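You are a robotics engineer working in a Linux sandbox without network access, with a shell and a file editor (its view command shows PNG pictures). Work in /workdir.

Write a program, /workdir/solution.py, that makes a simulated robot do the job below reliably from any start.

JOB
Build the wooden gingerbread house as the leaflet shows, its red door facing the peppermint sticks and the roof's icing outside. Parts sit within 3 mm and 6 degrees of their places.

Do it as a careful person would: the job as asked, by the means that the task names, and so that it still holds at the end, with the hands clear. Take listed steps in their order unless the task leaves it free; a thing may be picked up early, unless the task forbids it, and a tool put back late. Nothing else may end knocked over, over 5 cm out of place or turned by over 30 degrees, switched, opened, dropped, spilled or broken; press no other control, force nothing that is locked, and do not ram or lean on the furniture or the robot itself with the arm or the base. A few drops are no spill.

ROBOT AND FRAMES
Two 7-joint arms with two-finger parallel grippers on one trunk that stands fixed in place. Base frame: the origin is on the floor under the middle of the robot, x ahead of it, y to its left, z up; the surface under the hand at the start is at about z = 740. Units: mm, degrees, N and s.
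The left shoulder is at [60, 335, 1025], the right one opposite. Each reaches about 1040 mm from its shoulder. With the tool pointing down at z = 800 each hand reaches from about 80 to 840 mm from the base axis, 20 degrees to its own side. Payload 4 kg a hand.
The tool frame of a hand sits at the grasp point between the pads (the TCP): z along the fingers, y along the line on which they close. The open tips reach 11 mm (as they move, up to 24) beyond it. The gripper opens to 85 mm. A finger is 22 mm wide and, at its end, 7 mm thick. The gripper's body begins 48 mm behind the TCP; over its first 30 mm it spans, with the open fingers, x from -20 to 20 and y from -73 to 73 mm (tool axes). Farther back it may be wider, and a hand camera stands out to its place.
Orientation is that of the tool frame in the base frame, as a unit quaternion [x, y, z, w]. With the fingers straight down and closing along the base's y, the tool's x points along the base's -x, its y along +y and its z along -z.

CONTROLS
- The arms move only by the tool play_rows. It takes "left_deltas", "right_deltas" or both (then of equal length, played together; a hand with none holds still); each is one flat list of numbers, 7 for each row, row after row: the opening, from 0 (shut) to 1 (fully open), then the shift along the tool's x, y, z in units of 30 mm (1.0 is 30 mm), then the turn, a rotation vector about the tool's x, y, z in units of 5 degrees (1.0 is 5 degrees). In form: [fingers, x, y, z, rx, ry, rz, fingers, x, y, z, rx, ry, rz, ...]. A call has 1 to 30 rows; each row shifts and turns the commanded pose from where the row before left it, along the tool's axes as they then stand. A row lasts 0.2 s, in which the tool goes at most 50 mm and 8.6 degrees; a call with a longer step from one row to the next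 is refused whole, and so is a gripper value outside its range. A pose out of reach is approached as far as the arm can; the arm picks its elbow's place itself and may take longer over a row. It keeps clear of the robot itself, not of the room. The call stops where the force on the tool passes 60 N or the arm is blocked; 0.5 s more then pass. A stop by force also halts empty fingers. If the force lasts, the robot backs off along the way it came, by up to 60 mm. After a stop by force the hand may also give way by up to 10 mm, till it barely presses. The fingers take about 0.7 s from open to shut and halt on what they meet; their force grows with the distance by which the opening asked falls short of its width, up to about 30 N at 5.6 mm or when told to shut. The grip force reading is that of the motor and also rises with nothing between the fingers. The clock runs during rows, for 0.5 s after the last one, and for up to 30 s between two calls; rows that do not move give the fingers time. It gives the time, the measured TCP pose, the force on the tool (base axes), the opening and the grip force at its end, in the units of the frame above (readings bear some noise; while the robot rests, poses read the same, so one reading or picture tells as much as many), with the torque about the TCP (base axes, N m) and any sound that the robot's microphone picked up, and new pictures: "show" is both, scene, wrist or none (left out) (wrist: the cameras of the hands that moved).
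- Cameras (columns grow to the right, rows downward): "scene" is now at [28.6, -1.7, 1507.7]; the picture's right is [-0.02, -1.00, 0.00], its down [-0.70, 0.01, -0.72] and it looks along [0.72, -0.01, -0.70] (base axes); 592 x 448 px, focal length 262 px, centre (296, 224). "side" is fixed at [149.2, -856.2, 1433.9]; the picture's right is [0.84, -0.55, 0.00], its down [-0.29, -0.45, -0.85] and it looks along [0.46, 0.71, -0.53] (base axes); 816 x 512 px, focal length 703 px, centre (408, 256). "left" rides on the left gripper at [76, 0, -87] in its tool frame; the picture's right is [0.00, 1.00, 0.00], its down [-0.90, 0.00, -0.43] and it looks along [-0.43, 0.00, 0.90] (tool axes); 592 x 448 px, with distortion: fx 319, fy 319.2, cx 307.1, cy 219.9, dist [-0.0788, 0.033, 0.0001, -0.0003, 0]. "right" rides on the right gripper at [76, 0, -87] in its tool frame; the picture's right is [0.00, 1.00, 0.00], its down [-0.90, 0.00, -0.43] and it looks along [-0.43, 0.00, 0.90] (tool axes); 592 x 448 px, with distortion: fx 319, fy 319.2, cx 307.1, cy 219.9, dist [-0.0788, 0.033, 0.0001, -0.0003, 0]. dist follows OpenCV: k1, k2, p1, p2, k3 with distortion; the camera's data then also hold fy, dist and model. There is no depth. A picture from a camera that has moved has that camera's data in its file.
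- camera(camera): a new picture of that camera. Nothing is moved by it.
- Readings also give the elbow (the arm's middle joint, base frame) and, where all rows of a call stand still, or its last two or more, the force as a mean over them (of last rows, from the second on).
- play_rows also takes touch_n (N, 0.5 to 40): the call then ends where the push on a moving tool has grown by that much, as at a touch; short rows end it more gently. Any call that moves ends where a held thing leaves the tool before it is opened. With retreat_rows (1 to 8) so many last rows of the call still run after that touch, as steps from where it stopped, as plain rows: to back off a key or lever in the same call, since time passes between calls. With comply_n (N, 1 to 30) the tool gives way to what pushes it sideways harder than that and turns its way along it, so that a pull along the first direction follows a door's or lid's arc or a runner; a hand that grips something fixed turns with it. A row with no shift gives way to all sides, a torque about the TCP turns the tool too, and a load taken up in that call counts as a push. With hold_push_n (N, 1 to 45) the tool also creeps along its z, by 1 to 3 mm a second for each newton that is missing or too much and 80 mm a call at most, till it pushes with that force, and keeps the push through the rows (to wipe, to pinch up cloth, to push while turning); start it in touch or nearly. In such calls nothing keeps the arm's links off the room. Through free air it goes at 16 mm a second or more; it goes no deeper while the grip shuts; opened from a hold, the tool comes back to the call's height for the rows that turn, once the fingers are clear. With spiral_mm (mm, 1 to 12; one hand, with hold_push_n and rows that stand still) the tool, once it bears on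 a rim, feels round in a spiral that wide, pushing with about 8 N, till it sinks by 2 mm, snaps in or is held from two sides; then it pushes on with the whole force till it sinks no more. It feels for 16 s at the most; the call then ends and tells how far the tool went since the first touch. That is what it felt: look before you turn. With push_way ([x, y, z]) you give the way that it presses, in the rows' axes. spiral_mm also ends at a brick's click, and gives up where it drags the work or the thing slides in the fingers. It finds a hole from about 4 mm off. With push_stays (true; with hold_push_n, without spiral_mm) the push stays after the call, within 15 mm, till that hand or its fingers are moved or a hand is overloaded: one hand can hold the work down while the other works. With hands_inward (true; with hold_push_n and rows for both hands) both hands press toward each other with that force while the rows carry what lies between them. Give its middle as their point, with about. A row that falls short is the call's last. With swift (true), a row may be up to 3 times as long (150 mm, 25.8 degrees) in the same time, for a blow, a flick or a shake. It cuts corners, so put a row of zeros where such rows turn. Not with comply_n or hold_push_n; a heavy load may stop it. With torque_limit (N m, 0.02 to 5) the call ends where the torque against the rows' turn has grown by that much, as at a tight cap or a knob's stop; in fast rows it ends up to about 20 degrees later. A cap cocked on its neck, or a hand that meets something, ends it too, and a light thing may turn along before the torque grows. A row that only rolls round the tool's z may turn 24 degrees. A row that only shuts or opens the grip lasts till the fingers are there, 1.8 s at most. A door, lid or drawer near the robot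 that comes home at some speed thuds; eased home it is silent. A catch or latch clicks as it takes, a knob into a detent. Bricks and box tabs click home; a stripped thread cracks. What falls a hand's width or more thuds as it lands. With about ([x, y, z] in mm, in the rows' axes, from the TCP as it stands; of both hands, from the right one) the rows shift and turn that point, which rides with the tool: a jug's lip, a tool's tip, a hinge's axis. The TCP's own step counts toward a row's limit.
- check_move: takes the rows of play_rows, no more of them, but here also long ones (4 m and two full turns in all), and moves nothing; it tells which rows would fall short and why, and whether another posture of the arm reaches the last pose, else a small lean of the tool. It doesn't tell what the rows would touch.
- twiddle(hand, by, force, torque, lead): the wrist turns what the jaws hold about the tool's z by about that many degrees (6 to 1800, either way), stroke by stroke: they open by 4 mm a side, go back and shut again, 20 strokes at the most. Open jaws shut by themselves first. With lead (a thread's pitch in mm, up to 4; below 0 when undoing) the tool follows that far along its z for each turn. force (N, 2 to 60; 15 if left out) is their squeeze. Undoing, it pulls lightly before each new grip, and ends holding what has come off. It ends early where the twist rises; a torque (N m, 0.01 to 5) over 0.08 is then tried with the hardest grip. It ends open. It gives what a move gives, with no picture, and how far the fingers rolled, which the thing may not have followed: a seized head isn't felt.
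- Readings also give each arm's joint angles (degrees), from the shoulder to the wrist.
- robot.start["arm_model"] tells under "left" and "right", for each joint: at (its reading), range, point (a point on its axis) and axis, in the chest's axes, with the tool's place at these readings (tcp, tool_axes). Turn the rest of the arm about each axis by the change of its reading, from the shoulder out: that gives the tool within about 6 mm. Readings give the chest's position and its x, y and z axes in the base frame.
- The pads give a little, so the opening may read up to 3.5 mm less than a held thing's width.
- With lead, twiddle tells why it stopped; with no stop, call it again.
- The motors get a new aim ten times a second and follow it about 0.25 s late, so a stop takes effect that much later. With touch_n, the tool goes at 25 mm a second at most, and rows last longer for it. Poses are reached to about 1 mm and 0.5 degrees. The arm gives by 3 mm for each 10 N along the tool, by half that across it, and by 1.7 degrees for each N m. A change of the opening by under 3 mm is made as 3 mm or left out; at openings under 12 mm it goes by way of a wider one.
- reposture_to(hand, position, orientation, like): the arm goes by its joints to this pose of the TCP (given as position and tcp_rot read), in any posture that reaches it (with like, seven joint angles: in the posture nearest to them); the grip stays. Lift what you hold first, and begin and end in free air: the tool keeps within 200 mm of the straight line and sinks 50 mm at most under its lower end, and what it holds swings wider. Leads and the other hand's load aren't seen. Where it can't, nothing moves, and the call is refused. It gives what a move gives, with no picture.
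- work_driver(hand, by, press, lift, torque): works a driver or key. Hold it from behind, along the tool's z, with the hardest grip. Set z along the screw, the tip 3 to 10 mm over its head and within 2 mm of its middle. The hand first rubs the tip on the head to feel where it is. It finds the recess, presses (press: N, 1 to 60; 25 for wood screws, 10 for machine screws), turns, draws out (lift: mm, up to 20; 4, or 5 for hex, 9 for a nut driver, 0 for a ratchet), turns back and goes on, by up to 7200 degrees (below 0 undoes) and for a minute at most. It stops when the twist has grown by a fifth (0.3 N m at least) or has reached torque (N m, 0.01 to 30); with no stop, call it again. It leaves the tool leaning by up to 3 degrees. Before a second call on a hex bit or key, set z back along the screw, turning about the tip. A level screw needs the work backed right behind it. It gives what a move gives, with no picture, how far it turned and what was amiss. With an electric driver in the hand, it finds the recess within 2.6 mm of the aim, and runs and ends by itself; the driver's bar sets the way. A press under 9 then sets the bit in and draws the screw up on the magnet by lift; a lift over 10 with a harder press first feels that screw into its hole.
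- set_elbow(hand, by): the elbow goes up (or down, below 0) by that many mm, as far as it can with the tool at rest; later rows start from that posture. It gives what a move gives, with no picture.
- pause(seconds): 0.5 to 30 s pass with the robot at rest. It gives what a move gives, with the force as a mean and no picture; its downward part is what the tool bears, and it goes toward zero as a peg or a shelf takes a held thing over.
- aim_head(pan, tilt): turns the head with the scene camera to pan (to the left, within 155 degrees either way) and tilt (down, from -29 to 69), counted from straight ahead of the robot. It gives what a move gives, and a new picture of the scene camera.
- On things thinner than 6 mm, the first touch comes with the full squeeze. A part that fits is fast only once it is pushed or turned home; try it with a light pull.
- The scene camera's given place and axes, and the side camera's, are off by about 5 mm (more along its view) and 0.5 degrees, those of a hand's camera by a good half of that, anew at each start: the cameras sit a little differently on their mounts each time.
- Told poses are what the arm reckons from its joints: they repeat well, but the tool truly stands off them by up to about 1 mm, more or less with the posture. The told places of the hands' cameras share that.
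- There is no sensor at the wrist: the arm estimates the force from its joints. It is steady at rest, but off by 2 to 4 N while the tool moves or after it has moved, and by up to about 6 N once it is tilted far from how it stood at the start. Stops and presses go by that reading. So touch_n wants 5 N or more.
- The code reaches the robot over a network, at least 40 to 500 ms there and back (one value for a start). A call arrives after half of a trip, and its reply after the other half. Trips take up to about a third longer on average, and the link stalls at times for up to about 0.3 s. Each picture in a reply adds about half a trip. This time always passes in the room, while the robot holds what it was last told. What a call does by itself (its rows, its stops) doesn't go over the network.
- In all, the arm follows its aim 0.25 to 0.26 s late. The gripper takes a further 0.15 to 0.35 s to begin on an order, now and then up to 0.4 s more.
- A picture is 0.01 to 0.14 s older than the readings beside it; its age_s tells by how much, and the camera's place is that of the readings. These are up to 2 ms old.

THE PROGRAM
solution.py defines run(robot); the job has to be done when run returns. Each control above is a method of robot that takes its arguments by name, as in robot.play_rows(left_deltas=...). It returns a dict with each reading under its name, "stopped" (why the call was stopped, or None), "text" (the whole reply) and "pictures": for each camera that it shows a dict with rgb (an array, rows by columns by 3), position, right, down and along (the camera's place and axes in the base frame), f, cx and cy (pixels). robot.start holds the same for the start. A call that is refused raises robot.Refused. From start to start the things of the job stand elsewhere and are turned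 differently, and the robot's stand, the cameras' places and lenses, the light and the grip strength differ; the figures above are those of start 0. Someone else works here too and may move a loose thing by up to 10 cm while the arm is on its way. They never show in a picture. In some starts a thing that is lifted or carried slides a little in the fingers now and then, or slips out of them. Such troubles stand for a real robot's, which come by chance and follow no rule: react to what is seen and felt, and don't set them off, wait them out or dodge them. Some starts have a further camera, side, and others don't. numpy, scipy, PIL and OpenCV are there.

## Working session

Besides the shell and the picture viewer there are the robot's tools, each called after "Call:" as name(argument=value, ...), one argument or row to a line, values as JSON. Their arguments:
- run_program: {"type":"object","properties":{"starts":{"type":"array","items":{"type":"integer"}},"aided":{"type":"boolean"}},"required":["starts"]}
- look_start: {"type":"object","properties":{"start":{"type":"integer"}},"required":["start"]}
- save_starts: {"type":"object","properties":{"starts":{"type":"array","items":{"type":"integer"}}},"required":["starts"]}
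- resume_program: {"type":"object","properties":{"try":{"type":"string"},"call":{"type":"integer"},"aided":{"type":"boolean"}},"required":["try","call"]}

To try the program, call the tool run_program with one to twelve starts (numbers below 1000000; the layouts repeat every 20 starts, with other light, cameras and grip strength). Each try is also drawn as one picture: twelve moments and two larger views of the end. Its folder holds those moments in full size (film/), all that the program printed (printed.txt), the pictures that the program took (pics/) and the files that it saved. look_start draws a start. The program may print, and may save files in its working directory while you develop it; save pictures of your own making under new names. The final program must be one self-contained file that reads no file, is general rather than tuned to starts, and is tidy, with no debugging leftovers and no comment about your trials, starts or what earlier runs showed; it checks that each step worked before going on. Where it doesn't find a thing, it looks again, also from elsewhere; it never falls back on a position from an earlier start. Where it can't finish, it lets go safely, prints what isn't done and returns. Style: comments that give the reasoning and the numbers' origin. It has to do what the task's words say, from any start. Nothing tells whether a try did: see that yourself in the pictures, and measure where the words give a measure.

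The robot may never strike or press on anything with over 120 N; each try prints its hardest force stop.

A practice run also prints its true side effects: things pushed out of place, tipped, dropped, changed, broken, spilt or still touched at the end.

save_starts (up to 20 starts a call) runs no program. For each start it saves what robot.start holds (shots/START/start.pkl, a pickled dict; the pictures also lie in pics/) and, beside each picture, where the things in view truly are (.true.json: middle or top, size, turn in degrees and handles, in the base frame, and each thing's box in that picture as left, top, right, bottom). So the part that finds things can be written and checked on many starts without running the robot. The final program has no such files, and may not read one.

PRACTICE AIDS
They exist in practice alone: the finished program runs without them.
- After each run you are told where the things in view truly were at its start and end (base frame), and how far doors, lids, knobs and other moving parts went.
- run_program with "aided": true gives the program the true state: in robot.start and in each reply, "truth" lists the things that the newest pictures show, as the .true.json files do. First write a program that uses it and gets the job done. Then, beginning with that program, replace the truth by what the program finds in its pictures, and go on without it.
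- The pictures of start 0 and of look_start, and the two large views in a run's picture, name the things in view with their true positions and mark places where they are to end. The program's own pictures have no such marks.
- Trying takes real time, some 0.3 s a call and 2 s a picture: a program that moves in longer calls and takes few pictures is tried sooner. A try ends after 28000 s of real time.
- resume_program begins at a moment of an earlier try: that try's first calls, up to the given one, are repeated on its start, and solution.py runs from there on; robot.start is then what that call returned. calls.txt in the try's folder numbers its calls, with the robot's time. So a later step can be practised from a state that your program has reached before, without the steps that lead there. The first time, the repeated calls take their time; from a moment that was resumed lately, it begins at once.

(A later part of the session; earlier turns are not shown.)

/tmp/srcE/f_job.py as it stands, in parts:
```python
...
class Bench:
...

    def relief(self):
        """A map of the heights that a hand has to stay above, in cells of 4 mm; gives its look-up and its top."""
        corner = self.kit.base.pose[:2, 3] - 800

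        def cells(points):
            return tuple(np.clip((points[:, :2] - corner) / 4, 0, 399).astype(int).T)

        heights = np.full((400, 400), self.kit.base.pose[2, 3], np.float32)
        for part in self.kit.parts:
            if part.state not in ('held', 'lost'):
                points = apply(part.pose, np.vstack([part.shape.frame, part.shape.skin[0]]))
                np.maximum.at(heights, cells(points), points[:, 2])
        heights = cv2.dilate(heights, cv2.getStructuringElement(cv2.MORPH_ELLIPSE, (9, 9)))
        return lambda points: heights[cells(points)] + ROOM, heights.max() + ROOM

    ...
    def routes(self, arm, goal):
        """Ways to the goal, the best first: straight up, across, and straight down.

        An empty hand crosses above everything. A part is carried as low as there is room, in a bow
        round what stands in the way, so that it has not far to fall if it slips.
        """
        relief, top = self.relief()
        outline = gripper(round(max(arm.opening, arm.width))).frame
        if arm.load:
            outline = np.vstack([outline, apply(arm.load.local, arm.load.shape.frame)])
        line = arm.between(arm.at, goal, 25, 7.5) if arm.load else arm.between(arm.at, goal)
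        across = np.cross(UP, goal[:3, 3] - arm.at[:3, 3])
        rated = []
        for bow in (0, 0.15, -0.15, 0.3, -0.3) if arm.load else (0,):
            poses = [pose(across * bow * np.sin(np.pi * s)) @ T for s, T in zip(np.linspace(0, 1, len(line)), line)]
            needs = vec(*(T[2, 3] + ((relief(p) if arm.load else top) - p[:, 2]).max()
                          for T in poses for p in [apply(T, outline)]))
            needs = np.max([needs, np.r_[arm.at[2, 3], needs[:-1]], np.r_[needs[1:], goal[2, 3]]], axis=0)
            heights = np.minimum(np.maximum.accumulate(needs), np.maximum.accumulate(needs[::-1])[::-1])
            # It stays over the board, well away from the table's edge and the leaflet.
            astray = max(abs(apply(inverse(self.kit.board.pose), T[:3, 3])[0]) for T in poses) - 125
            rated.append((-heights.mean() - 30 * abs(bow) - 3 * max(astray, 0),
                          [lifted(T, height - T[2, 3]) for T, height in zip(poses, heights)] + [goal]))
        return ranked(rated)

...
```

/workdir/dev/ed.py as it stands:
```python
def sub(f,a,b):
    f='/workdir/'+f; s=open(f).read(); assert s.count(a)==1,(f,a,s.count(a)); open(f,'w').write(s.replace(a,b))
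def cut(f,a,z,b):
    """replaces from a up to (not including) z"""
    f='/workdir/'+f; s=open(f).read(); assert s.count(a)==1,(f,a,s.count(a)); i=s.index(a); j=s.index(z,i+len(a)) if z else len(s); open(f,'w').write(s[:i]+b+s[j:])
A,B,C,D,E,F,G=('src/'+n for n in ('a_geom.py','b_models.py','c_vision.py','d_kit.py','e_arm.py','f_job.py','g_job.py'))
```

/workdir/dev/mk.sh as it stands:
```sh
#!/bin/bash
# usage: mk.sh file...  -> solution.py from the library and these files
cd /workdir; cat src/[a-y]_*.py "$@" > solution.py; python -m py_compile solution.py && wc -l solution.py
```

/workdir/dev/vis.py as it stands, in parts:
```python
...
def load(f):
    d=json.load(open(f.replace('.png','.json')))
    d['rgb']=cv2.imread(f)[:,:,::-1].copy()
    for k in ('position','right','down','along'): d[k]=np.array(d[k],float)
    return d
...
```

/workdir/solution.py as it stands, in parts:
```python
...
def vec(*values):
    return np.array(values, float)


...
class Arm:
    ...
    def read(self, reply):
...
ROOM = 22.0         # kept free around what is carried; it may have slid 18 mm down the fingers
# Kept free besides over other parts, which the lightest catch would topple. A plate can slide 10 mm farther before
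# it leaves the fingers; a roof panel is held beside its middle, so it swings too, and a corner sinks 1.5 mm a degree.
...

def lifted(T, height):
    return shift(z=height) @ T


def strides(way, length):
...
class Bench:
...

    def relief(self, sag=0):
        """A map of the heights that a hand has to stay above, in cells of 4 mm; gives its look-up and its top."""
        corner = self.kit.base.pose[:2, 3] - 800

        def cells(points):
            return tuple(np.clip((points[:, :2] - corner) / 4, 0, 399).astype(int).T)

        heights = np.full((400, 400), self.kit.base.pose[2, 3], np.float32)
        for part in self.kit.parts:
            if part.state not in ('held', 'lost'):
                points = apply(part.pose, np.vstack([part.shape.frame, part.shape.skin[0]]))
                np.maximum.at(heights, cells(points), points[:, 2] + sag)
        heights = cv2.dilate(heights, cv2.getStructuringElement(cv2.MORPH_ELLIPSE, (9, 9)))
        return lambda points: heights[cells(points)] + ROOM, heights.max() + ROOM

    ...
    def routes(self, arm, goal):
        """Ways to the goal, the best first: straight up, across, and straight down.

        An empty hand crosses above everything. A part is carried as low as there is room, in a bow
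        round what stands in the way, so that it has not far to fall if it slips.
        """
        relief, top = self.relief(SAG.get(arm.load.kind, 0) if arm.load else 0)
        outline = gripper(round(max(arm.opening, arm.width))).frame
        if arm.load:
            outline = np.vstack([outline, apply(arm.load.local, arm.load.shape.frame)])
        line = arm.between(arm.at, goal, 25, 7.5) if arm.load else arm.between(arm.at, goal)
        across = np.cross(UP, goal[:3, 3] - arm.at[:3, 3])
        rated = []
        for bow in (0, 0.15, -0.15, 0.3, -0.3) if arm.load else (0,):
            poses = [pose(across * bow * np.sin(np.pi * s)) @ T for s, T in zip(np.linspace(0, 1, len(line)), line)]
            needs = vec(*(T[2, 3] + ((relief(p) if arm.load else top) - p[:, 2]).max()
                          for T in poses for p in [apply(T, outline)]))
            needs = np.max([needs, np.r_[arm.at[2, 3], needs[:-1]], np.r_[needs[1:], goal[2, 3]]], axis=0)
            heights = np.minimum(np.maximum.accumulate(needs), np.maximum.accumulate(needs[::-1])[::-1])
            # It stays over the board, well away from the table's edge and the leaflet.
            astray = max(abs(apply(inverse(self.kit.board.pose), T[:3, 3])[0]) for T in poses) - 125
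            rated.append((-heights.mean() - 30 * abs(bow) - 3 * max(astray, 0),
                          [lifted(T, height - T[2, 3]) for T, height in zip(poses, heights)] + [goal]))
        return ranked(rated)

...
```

```bash
cd /workdir && python - <<'EOF'
exec(open('/workdir/dev/ed.py').read())
cut(F, "# Kept free besides over other parts", "\n\n\ndef lifted", """# Kept free besides under a plate, which would topple a part or drag a block along if it caught on one. It can slide
# 40 mm before it leaves the fingers; a roof panel only 29, but held beside its middle it swings a corner 45 mm down.
SAG = dict(gable=22, wall=22, tree=18, roof=52)""")
sub(F, "    def relief(self, sag=0):", "    def relief(self):")
sub(F, "points[:, 2] + sag)", "points[:, 2])")
sub(F, "        relief, top = self.relief(SAG.get(arm.load.kind, 0) if arm.load else 0)\n", "        relief, top = self.relief()\n")
sub(F, """            needs = vec(*(T[2, 3] + ((relief(p) if arm.load else top) - p[:, 2]).max()
""", """            needs = vec(*(T[2, 3] + ((relief(p) + SAG.get(arm.load.kind, 0) if arm.load else top) - p[:, 2]).max()
""")
EOF
dev/mk.sh && awk 'length>120' solution.py; grep -n "SAG\|relief(" solution.py; cp solution.py keep/solution_074.py; cp -r src keep/src_074
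```

```text
2159 solution.py
1250:SAG = dict(gable=22, wall=22, tree=18, roof=52)
1296:    def relief(self):
1333:        relief, top = self.relief()
1342:            needs = vec(*(T[2, 3] + ((relief(p) + SAG.get(arm.load.kind, 0) if arm.load else top) - p[:, 2]).max()
1388:            if arm.at[2, 3] < self.relief()[1] + 20:
1977:        clear = ROOM + SAG['roof']
```

Call:
run_program(
  starts=[250,251,252,253,254,255,256,257,258,259],
)

```text
start 250: the program ran to its end; ended at 766 s after 423 calls; force stops 0; side effects: none; picture: runs/074_start250/film.png
truly, at the start (base frame, mm): door gable middle [462.0, 250.0, 825.0], turned -90.0 degrees; window gable middle [514.0, 250.0, 825.0], turned -90.0 degrees; side wall panel middle [414.0, 250.0, 799.0], turned -90.0 degrees; side wall panel middle [364.0, 250.0, 799.0], turned -90.0 degrees; roof panel middle [517.0, -250.0, 801.0], turned -90.0 degrees; roof panel middle [467.0, -250.0, 801.0], turned -90.0 degrees; chimney middle [404.0, -250.0, 792.0], turned -90.0 degrees; fir tree middle [309.0, 290.0, 802.0], turned -90.0 degrees; fir tree middle [309.0, 210.0, 802.0], turned -90.0 degrees; peppermint stick middle [364.0, -195.0, 790.0], turned -90.0 degrees; peppermint stick middle [364.0, -305.0, 790.0], turned -90.0 degrees; red gumdrop middle [309.0, -305.0, 777.0], turned -90.0 degrees; yellow gumdrop middle [309.0, -195.0, 777.0], turned -90.0 degrees; green gumdrop middle [309.0, -250.0, 777.0], turned -90.0 degrees; slotted block middle [409.0, -250.0, 763.0], turned -90.0 degrees; slotted block middle [409.0, 250.0, 763.0], turned -90.0 degrees
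truly, at the end (base frame, mm): door gable middle [382.0, 1.0, 827.0], turned -90.0 degrees; window gable middle [474.0, 0.0, 827.0], turned -90.0 degrees; side wall panel middle [429.0, -50.0, 801.0], turned -180.0 degrees; side wall panel middle [429.0, 50.0, 801.0], turned -180.0 degrees; roof panel middle [430.0, 33.0, 865.0], turned 180.0 degrees; roof panel middle [429.0, -32.0, 865.0], turned 0.0 degrees; chimney middle [430.0, 0.0, 902.0], turned -90.0 degrees; fir tree middle [377.0, -98.0, 804.0], turned -90.0 degrees; fir tree middle [377.0, 98.0, 804.0], turned -90.0 degrees; peppermint stick middle [352.0, 32.0, 792.0], turned 0.0 degrees; peppermint stick middle [352.0, -32.0, 792.0], turned 0.0 degrees; red gumdrop middle [323.0, 80.0, 779.0], turned -30.0 degrees; yellow gumdrop middle [319.0, 0.0, 779.0], turned 0.0 degrees; green gumdrop middle [323.0, -80.0, 779.0], turned 15.0 degrees; slotted block middle [409.0, 250.0, 763.0], turned -90.0 degrees; slotted block middle [409.0, -250.0, 763.0], turned -90.0 degrees
The house is built.

start 251: the program ran to its end; ended at 1097 s after 607 calls; force stops 0; side effects: none; picture: runs/074_start251/film.png
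truly, at the start (base frame, mm): door gable middle [462.0, 300.0, 825.0], turned -90.0 degrees; window gable middle [514.0, 300.0, 825.0], turned -90.0 degrees; side wall panel middle [414.0, 300.0, 799.0], turned -90.0 degrees; side wall panel middle [364.0, 300.0, 799.0], turned -90.0 degrees; roof panel middle [517.0, -200.0, 801.0], turned -90.0 degrees; roof panel middle [467.0, -200.0, 801.0], turned -90.0 degrees; chimney middle [404.0, -200.0, 792.0], turned -90.0 degrees; fir tree middle [309.0, 340.0, 802.0], turned -90.0 degrees; fir tree middle [309.0, 260.0, 802.0], turned -90.0 degrees; peppermint stick middle [364.0, -145.0, 790.0], turned -90.0 degrees; peppermint stick middle [364.0, -255.0, 790.0], turned -90.0 degrees; red gumdrop middle [309.0, -255.0, 777.0], turned -90.0 degrees; yellow gumdrop middle [309.0, -145.0, 777.0], turned -90.0 degrees; green gumdrop middle [309.0, -200.0, 777.0], turned -90.0 degrees; slotted block middle [409.0, 300.0, 763.0], turned -90.0 degrees; slotted block middle [409.0, -200.0, 763.0], turned -90.0 degrees
truly, at the end (base frame, mm): door gable middle [382.0, 50.0, 827.0], turned -90.0 degrees; window gable middle [474.0, 50.0, 827.0], turned -90.0 degrees; side wall panel middle [429.0, 0.0, 801.0], turned -180.0 degrees; side wall panel middle [429.0, 100.0, 801.0], turned -180.0 degrees; roof panel middle [428.0, 83.0, 865.0], turned 180.0 degrees; roof panel middle [429.0, 17.0, 865.0], turned 0.0 degrees; chimney middle [429.0, 50.0, 902.0], turned -90.0 degrees; fir tree middle [377.0, -48.0, 804.0], turned -90.0 degrees; fir tree middle [377.0, 148.0, 804.0], turned -90.0 degrees; peppermint stick middle [352.0, 82.0, 792.0], turned 0.0 degrees; peppermint stick middle [352.0, 19.0, 792.0], turned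 0.0 degrees; red gumdrop middle [323.0, 130.0, 779.0], turned -41.0 degrees; yellow gumdrop middle [319.0, 50.0, 779.0], turned 0.0 degrees; green gumdrop middle [323.0, -29.0, 779.0], turned 14.0 degrees; slotted block middle [409.0, 300.0, 763.0], turned -90.0 degrees; slotted block middle [409.0, -200.0, 763.0], turned -90.0 degrees
the window gable slipped out of the fingers; trying again
stopped in row 1 (left hand): the held thing left the tool; the commanded pose is now the measured one; trying again
the red gumdrop slipped out of the fingers; trying again
stopped in row 1 (right hand): the held thing left the tool; the commanded pose is now the measured one; trying again
The house is built.

start 252: the program ran to its end; ended at 853 s after 525 calls; force stops 0; side effects: none; picture: runs/074_start252/film.png
truly, at the start (base frame, mm): door gable middle [462.0, 250.0, 825.0], turned -90.0 degrees; window gable middle [514.0, 250.0, 825.0], turned -90.0 degrees; side wall panel middle [414.0, 250.0, 799.0], turned -90.0 degrees; side wall panel middle [364.0, 250.0, 799.0], turned -90.0 degrees; roof panel middle [517.0, -250.0, 801.0], turned -90.0 degrees; roof panel middle [467.0, -250.0, 801.0], turned -90.0 degrees; chimney middle [404.0, -250.0, 792.0], turned -90.0 degrees; fir tree middle [309.0, 290.0, 802.0], turned -90.0 degrees; fir tree middle [309.0, 210.0, 802.0], turned -90.0 degrees; peppermint stick middle [364.0, -195.0, 790.0], turned -90.0 degrees; peppermint stick middle [364.0, -305.0, 790.0], turned -90.0 degrees; red gumdrop middle [309.0, -305.0, 777.0], turned -90.0 degrees; yellow gumdrop middle [309.0, -195.0, 777.0], turned -90.0 degrees; green gumdrop middle [309.0, -250.0, 777.0], turned -90.0 degrees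; slotted block middle [409.0, -250.0, 763.0], turned -90.0 degrees; slotted block middle [409.0, 250.0, 763.0], turned -90.0 degrees
truly, at the end (base frame, mm): door gable middle [382.0, 0.0, 827.0], turned -90.0 degrees; window gable middle [474.0, 0.0, 827.0], turned -90.0 degrees; side wall panel middle [429.0, -50.0, 801.0], turned -180.0 degrees; side wall panel middle [429.0, 50.0, 801.0], turned 180.0 degrees; roof panel middle [430.0, 33.0, 865.0], turned 180.0 degrees; roof panel middle [428.0, -33.0, 865.0], turned 0.0 degrees; chimney middle [429.0, 0.0, 902.0], turned -90.0 degrees; fir tree middle [377.0, -97.0, 804.0], turned -90.0 degrees; fir tree middle [377.0, 98.0, 804.0], turned -90.0 degrees; peppermint stick middle [352.0, 32.0, 792.0], turned -1.0 degrees; peppermint stick middle [352.0, -31.0, 792.0], turned 0.0 degrees; red gumdrop middle [323.0, 81.0, 779.0], turned -30.0 degrees; yellow gumdrop middle [319.0, 0.0, 779.0], turned 2.0 degrees; green gumdrop middle [323.0, -79.0, 779.0], turned 15.0 degrees; slotted block middle [409.0, 250.0, 763.0], turned -90.0 degrees; slotted block middle [410.0, -250.0, 763.0], turned -90.0 degrees
the door gable slipped out of the fingers; trying again
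The house is built.

start 253: the program ran to its end; ended at 700 s after 423 calls; force stops 0; side effects: none; picture: runs/074_start253/film.png
truly, at the start (base frame, mm): door gable middle [462.0, 250.0, 825.0], turned -90.0 degrees; window gable middle [514.0, 250.0, 825.0], turned -90.0 degrees; side wall panel middle [414.0, 250.0, 799.0], turned -90.0 degrees; side wall panel middle [364.0, 250.0, 799.0], turned -90.0 degrees; roof panel middle [517.0, -250.0, 801.0], turned -90.0 degrees; roof panel middle [467.0, -250.0, 801.0], turned -90.0 degrees; chimney middle [404.0, -250.0, 792.0], turned -90.0 degrees; fir tree middle [309.0, 290.0, 802.0], turned -90.0 degrees; fir tree middle [309.0, 210.0, 802.0], turned -90.0 degrees; peppermint stick middle [364.0, -195.0, 790.0], turned -90.0 degrees; peppermint stick middle [364.0, -305.0, 790.0], turned -90.0 degrees; red gumdrop middle [309.0, -305.0, 777.0], turned -90.0 degrees; yellow gumdrop middle [309.0, -195.0, 777.0], turned -90.0 degrees; green gumdrop middle [309.0, -250.0, 777.0], turned -90.0 degrees; slotted block middle [409.0, -250.0, 763.0], turned -90.0 degrees; gingerbread house leaflet middle [745.0, -282.0, 873.0], turned -81.0 degrees
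truly, at the end (base frame, mm): door gable middle [382.0, 0.0, 827.0], turned -90.0 degrees; window gable middle [474.0, 0.0, 827.0], turned -90.0 degrees; side wall panel middle [429.0, -50.0, 801.0], turned 180.0 degrees; side wall panel middle [429.0, 50.0, 801.0], turned -180.0 degrees; roof panel middle [429.0, 33.0, 865.0], turned 180.0 degrees; roof panel middle [429.0, -33.0, 865.0], turned 0.0 degrees; chimney middle [430.0, 0.0, 902.0], turned -90.0 degrees; fir tree middle [377.0, -98.0, 804.0], turned -90.0 degrees; fir tree middle [377.0, 98.0, 804.0], turned -91.0 degrees; peppermint stick middle [352.0, 32.0, 792.0], turned 0.0 degrees; peppermint stick middle [352.0, -31.0, 792.0], turned 1.0 degrees; red gumdrop middle [323.0, 80.0, 779.0], turned -30.0 degrees; yellow gumdrop middle [319.0, 0.0, 779.0], turned 0.0 degrees; green gumdrop middle [323.0, -80.0, 779.0], turned 15.0 degrees; slotted block middle [409.0, -250.0, 763.0], turned -90.0 degrees; slotted block middle [408.0, 250.0, 763.0], turned -90.0 degrees
The house is built.

start 254: the program ran to its end; ended at 735 s after 438 calls; force stops 0; side effects: none; picture: runs/074_start254/film.png
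truly, at the start (base frame, mm): door gable middle [462.0, 300.0, 825.0], turned -90.0 degrees; window gable middle [514.0, 300.0, 825.0], turned -90.0 degrees; side wall panel middle [414.0, 300.0, 799.0], turned -90.0 degrees; side wall panel middle [364.0, 300.0, 799.0], turned -90.0 degrees; roof panel middle [517.0, -200.0, 801.0], turned -90.0 degrees; roof panel middle [467.0, -200.0, 801.0], turned -90.0 degrees; chimney middle [404.0, -200.0, 792.0], turned -90.0 degrees; fir tree middle [309.0, 340.0, 802.0], turned -90.0 degrees; fir tree middle [309.0, 260.0, 802.0], turned -90.0 degrees; peppermint stick middle [364.0, -145.0, 790.0], turned -90.0 degrees; peppermint stick middle [364.0, -255.0, 790.0], turned -90.0 degrees; red gumdrop middle [309.0, -255.0, 777.0], turned -90.0 degrees; yellow gumdrop middle [309.0, -145.0, 777.0], turned -90.0 degrees; green gumdrop middle [309.0, -200.0, 777.0], turned -90.0 degrees; slotted block middle [409.0, -200.0, 763.0], turned -90.0 degrees; snow base middle [399.0, 50.0, 764.0], turned -90.0 degrees
truly, at the end (base frame, mm): door gable middle [382.0, 50.0, 827.0], turned -90.0 degrees; window gable middle [474.0, 50.0, 827.0], turned -90.0 degrees; side wall panel middle [429.0, 0.0, 801.0], turned -180.0 degrees; side wall panel middle [429.0, 100.0, 801.0], turned 180.0 degrees; roof panel middle [430.0, 83.0, 865.0], turned 180.0 degrees; roof panel middle [429.0, 17.0, 865.0], turned 0.0 degrees; chimney middle [429.0, 50.0, 902.0], turned -90.0 degrees; fir tree middle [377.0, -48.0, 804.0], turned -90.0 degrees; fir tree middle [377.0, 148.0, 804.0], turned -90.0 degrees; peppermint stick middle [352.0, 82.0, 792.0], turned 0.0 degrees; peppermint stick middle [352.0, 18.0, 792.0], turned 0.0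 degrees; red gumdrop middle [323.0, 130.0, 779.0], turned -30.0 degrees; yellow gumdrop middle [319.0, 50.0, 779.0], turned 0.0 degrees; green gumdrop middle [323.0, -30.0, 779.0], turned 15.0 degrees; slotted block middle [409.0, 300.0, 763.0], turned -90.0 degrees; slotted block middle [409.0, -200.0, 763.0], turned -90.0 degrees
The house is built.

start 255: the program ran to its end; ended at 617 s after 423 calls; force stops 0; side effects: none; picture: runs/074_start255/film.png
truly, at the start (base frame, mm): door gable middle [562.0, 350.0, 825.0], turned -90.0 degrees; window gable middle [614.0, 350.0, 825.0], turned -90.0 degrees; side wall panel middle [514.0, 350.0, 799.0], turned -90.0 degrees; side wall panel middle [464.0, 350.0, 799.0], turned -90.0 degrees; roof panel middle [617.0, -150.0, 801.0], turned -90.0 degrees; roof panel middle [567.0, -150.0, 801.0], turned -90.0 degrees; chimney middle [504.0, -150.0, 792.0], turned -90.0 degrees; fir tree middle [409.0, 390.0, 802.0], turned -90.0 degrees; fir tree middle [409.0, 310.0, 802.0], turned -90.0 degrees; peppermint stick middle [464.0, -95.0, 790.0], turned -90.0 degrees; peppermint stick middle [464.0, -205.0, 790.0], turned -90.0 degrees; red gumdrop middle [409.0, -205.0, 777.0], turned -90.0 degrees; yellow gumdrop middle [409.0, -95.0, 777.0], turned -90.0 degrees; green gumdrop middle [409.0, -150.0, 777.0], turned -90.0 degrees; slotted block middle [509.0, 350.0, 763.0], turned -90.0 degrees; snow base middle [499.0, 100.0, 764.0], turned -90.0 degrees
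truly, at the end (base frame, mm): door gable middle [482.0, 100.0, 827.0], turned -90.0 degrees; window gable middle [575.0, 100.0, 827.0], turned -90.0 degrees; side wall panel middle [529.0, 50.0, 801.0], turned -180.0 degrees; side wall panel middle [529.0, 150.0, 801.0], turned -180.0 degrees; roof panel middle [530.0, 133.0, 865.0], turned 180.0 degrees; roof panel middle [528.0, 67.0, 865.0], turned 0.0 degrees; chimney middle [529.0, 100.0, 902.0], turned -90.0 degrees; fir tree middle [477.0, 2.0, 804.0], turned -90.0 degrees; fir tree middle [477.0, 198.0, 804.0], turned -90.0 degrees; peppermint stick middle [452.0, 133.0, 792.0], turned 0.0 degrees; peppermint stick middle [452.0, 68.0, 792.0], turned 0.0 degrees; red gumdrop middle [423.0, 180.0, 779.0], turned -30.0 degrees; yellow gumdrop middle [419.0, 100.0, 779.0], turned 0.0 degrees; green gumdrop middle [423.0, 20.0, 779.0], turned 15.0 degrees; slotted block middle [509.0, -150.0, 763.0], turned -90.0 degrees; slotted block middle [509.0, 350.0, 763.0], turned -90.0 degrees
The house is built.

start 256: the program ran to its end; ended at 606 s after 418 calls; force stops 0; side effects: none; picture: runs/074_start256/film.png
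truly, at the start (base frame, mm): door gable middle [512.0, 200.0, 825.0], turned -90.0 degrees; window gable middle [564.0, 200.0, 825.0], turned -90.0 degrees; side wall panel middle [464.0, 200.0, 799.0], turned -90.0 degrees; side wall panel middle [414.0, 200.0, 799.0], turned -90.0 degrees; roof panel middle [567.0, -300.0, 801.0], turned -90.0 degrees; roof panel middle [517.0, -300.0, 801.0], turned -90.0 degrees; chimney middle [454.0, -300.0, 792.0], turned -90.0 degrees; fir tree middle [359.0, 240.0, 802.0], turned -90.0 degrees; fir tree middle [359.0, 160.0, 802.0], turned -90.0 degrees; peppermint stick middle [414.0, -245.0, 790.0], turned -90.0 degrees; peppermint stick middle [414.0, -355.0, 790.0], turned -90.0 degrees; red gumdrop middle [359.0, -355.0, 777.0], turned -90.0 degrees; yellow gumdrop middle [359.0, -245.0, 777.0], turned -90.0 degrees; green gumdrop middle [359.0, -300.0, 777.0], turned -90.0 degrees; slotted block middle [459.0, -300.0, 763.0], turned -90.0 degrees; slotted block middle [459.0, 200.0, 763.0], turned -90.0 degrees
truly, at the end (base frame, mm): door gable middle [432.0, -50.0, 827.0], turned -90.0 degrees; window gable middle [524.0, -50.0, 827.0], turned -90.0 degrees; side wall panel middle [479.0, -100.0, 801.0], turned -180.0 degrees; side wall panel middle [479.0, 0.0, 801.0], turned 180.0 degrees; roof panel middle [479.0, -17.0, 865.0], turned -180.0 degrees; roof panel middle [478.0, -83.0, 865.0], turned 0.0 degrees; chimney middle [479.0, -50.0, 902.0], turned -90.0 degrees; fir tree middle [427.0, -148.0, 804.0], turned -90.0 degrees; fir tree middle [427.0, 48.0, 804.0], turned -90.0 degrees; peppermint stick middle [402.0, -18.0, 792.0], turned 0.0 degrees; peppermint stick middle [402.0, -82.0, 792.0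], turned 0.0 degrees; red gumdrop middle [373.0, 30.0, 779.0], turned -30.0 degrees; yellow gumdrop middle [369.0, -50.0, 779.0], turned 0.0 degrees; green gumdrop middle [373.0, -130.0, 779.0], turned 15.0 degrees; slotted block middle [459.0, -300.0, 763.0], turned -90.0 degrees; slotted block middle [459.0, 200.0, 763.0], turned -90.0 degrees
The house is built.

start 257: the program ran to its end; ended at 634 s after 434 calls; force stops 0; side effects: none; picture: runs/074_start257/film.png
truly, at the start (base frame, mm): door gable middle [462.0, 250.0, 825.0], turned -90.0 degrees; window gable middle [514.0, 250.0, 825.0], turned -90.0 degrees; side wall panel middle [414.0, 250.0, 799.0], turned -90.0 degrees; side wall panel middle [364.0, 250.0, 799.0], turned -90.0 degrees; roof panel middle [517.0, -250.0, 801.0], turned -90.0 degrees; roof panel middle [467.0, -250.0, 801.0], turned -90.0 degrees; chimney middle [404.0, -250.0, 792.0], turned -90.0 degrees; fir tree middle [309.0, 290.0, 802.0], turned -90.0 degrees; fir tree middle [309.0, 210.0, 802.0], turned -90.0 degrees; peppermint stick middle [364.0, -195.0, 790.0], turned -90.0 degrees; peppermint stick middle [364.0, -305.0, 790.0], turned -90.0 degrees; red gumdrop middle [309.0, -305.0, 777.0], turned -90.0 degrees; yellow gumdrop middle [309.0, -195.0, 777.0], turned -90.0 degrees; green gumdrop middle [309.0, -250.0, 777.0], turned -90.0 degrees; slotted block middle [409.0, -250.0, 763.0], turned -90.0 degrees; gingerbread house leaflet middle [701.0, -205.0, 873.0], turned -85.0 degrees
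truly, at the end (base frame, mm): door gable middle [383.0, 0.0, 827.0], turned -90.0 degrees; window gable middle [474.0, 0.0, 827.0], turned -90.0 degrees; side wall panel middle [429.0, -50.0, 801.0], turned 180.0 degrees; side wall panel middle [429.0, 50.0, 801.0], turned 180.0 degrees; roof panel middle [430.0, 33.0, 865.0], turned 180.0 degrees; roof panel middle [428.0, -33.0, 865.0], turned 0.0 degrees; chimney middle [429.0, 0.0, 902.0], turned -90.0 degrees; fir tree middle [377.0, -98.0, 804.0], turned -90.0 degrees; fir tree middle [377.0, 98.0, 804.0], turned -90.0 degrees; peppermint stick middle [352.0, 32.0, 792.0], turned 0.0 degrees; peppermint stick middle [352.0, -32.0, 792.0], turned 0.0 degrees; red gumdrop middle [323.0, 81.0, 779.0], turned -30.0 degrees; yellow gumdrop middle [319.0, 0.0, 779.0], turned 0.0 degrees; green gumdrop middle [323.0, -80.0, 779.0], turned 15.0 degrees; slotted block middle [410.0, -250.0, 763.0], turned -90.0 degrees; slotted block middle [409.0, 250.0, 763.0], turned -90.0 degrees
The house is built.

start 258: the program ran to its end; ended at 804 s after 425 calls; force stops 0; side effects: none; picture: runs/074_start258/film.png
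truly, at the start (base frame, mm): door gable middle [512.0, 200.0, 825.0], turned -90.0 degrees; window gable middle [564.0, 200.0, 825.0], turned -90.0 degrees; side wall panel middle [464.0, 200.0, 799.0], turned -90.0 degrees; side wall panel middle [414.0, 200.0, 799.0], turned -90.0 degrees; roof panel middle [567.0, -300.0, 801.0], turned -90.0 degrees; roof panel middle [517.0, -300.0, 801.0], turned -90.0 degrees; chimney middle [454.0, -300.0, 792.0], turned -90.0 degrees; fir tree middle [359.0, 240.0, 802.0], turned -90.0 degrees; fir tree middle [359.0, 160.0, 802.0], turned -90.0 degrees; peppermint stick middle [414.0, -245.0, 790.0], turned -90.0 degrees; peppermint stick middle [414.0, -355.0, 790.0], turned -90.0 degrees; red gumdrop middle [359.0, -355.0, 777.0], turned -90.0 degrees; yellow gumdrop middle [359.0, -245.0, 777.0], turned -90.0 degrees; green gumdrop middle [359.0, -300.0, 777.0], turned -90.0 degrees; slotted block middle [459.0, -300.0, 763.0], turned -90.0 degrees; slotted block middle [459.0, 200.0, 763.0], turned -90.0 degrees
truly, at the end (base frame, mm): door gable middle [432.0, -50.0, 827.0], turned -90.0 degrees; window gable middle [524.0, -50.0, 827.0], turned -90.0 degrees; side wall panel middle [479.0, -100.0, 801.0], turned 180.0 degrees; side wall panel middle [479.0, 1.0, 801.0], turned 180.0 degrees; roof panel middle [480.0, -17.0, 865.0], turned -180.0 degrees; roof panel middle [480.0, -83.0, 865.0], turned 0.0 degrees; chimney middle [480.0, -50.0, 902.0], turned -90.0 degrees; fir tree middle [427.0, -148.0, 804.0], turned -90.0 degrees; fir tree middle [427.0, 48.0, 804.0], turned -90.0 degrees; peppermint stick middle [402.0, -18.0, 792.0], turned 0.0 degrees; peppermint stick middle [402.0, -82.0, 792.0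], turned 1.0 degrees; red gumdrop middle [373.0, 30.0, 779.0], turned -30.0 degrees; yellow gumdrop middle [369.0, -49.0, 779.0], turned 0.0 degrees; green gumdrop middle [373.0, -129.0, 779.0], turned 15.0 degrees; slotted block middle [459.0, 200.0, 763.0], turned -90.0 degrees; slotted block middle [459.0, -300.0, 763.0], turned -90.0 degrees
The house is built.

start 259: the program ran to its end; ended at 630 s after 436 calls; force stops 0; side effects: none; picture: runs/074_start259/film.png
truly, at the start (base frame, mm): door gable middle [462.0, 150.0, 825.0], turned -90.0 degrees; window gable middle [514.0, 150.0, 825.0], turned -90.0 degrees; side wall panel middle [414.0, 150.0, 799.0], turned -90.0 degrees; side wall panel middle [364.0, 150.0, 799.0], turned -90.0 degrees; roof panel middle [517.0, -350.0, 801.0], turned -90.0 degrees; roof panel middle [467.0, -350.0, 801.0], turned -90.0 degrees; chimney middle [404.0, -350.0, 792.0], turned -90.0 degrees; fir tree middle [309.0, 190.0, 802.0], turned -90.0 degrees; fir tree middle [309.0, 110.0, 802.0], turned -90.0 degrees; peppermint stick middle [364.0, -295.0, 790.0], turned -90.0 degrees; peppermint stick middle [364.0, -405.0, 790.0], turned -90.0 degrees; red gumdrop middle [309.0, -405.0, 777.0], turned -90.0 degrees; yellow gumdrop middle [309.0, -295.0, 777.0], turned -90.0 degrees; green gumdrop middle [309.0, -350.0, 777.0], turned -90.0 degrees; slotted block middle [409.0, -350.0, 763.0], turned -90.0 degrees; slotted block middle [409.0, 150.0, 763.0], turned -90.0 degrees
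truly, at the end (base frame, mm): door gable middle [382.0, -100.0, 827.0], turned -90.0 degrees; window gable middle [474.0, -100.0, 827.0], turned -90.0 degrees; side wall panel middle [429.0, -150.0, 801.0], turned 180.0 degrees; side wall panel middle [429.0, -50.0, 801.0], turned 180.0 degrees; roof panel middle [430.0, -67.0, 865.0], turned -180.0 degrees; roof panel middle [428.0, -133.0, 865.0], turned 0.0 degrees; chimney middle [429.0, -100.0, 902.0], turned -90.0 degrees; fir tree middle [377.0, -198.0, 804.0], turned -90.0 degrees; fir tree middle [377.0, -2.0, 804.0], turned -90.0 degrees; peppermint stick middle [352.0, -68.0, 792.0], turned 0.0 degrees; peppermint stick middle [352.0, -132.0, 792.0], turned 0.0 degrees; red gumdrop middle [323.0, -20.0, 779.0], turned -30.0 degrees; yellow gumdrop middle [319.0, -100.0, 779.0], turned 0.0 degrees; green gumdrop middle [323.0, -180.0, 779.0], turned 15.0 degrees; slotted block middle [409.0, -350.0, 763.0], turned -90.0 degrees; slotted block middle [409.0, 150.0, 763.0], turned -90.0 degrees
The house is built.
```

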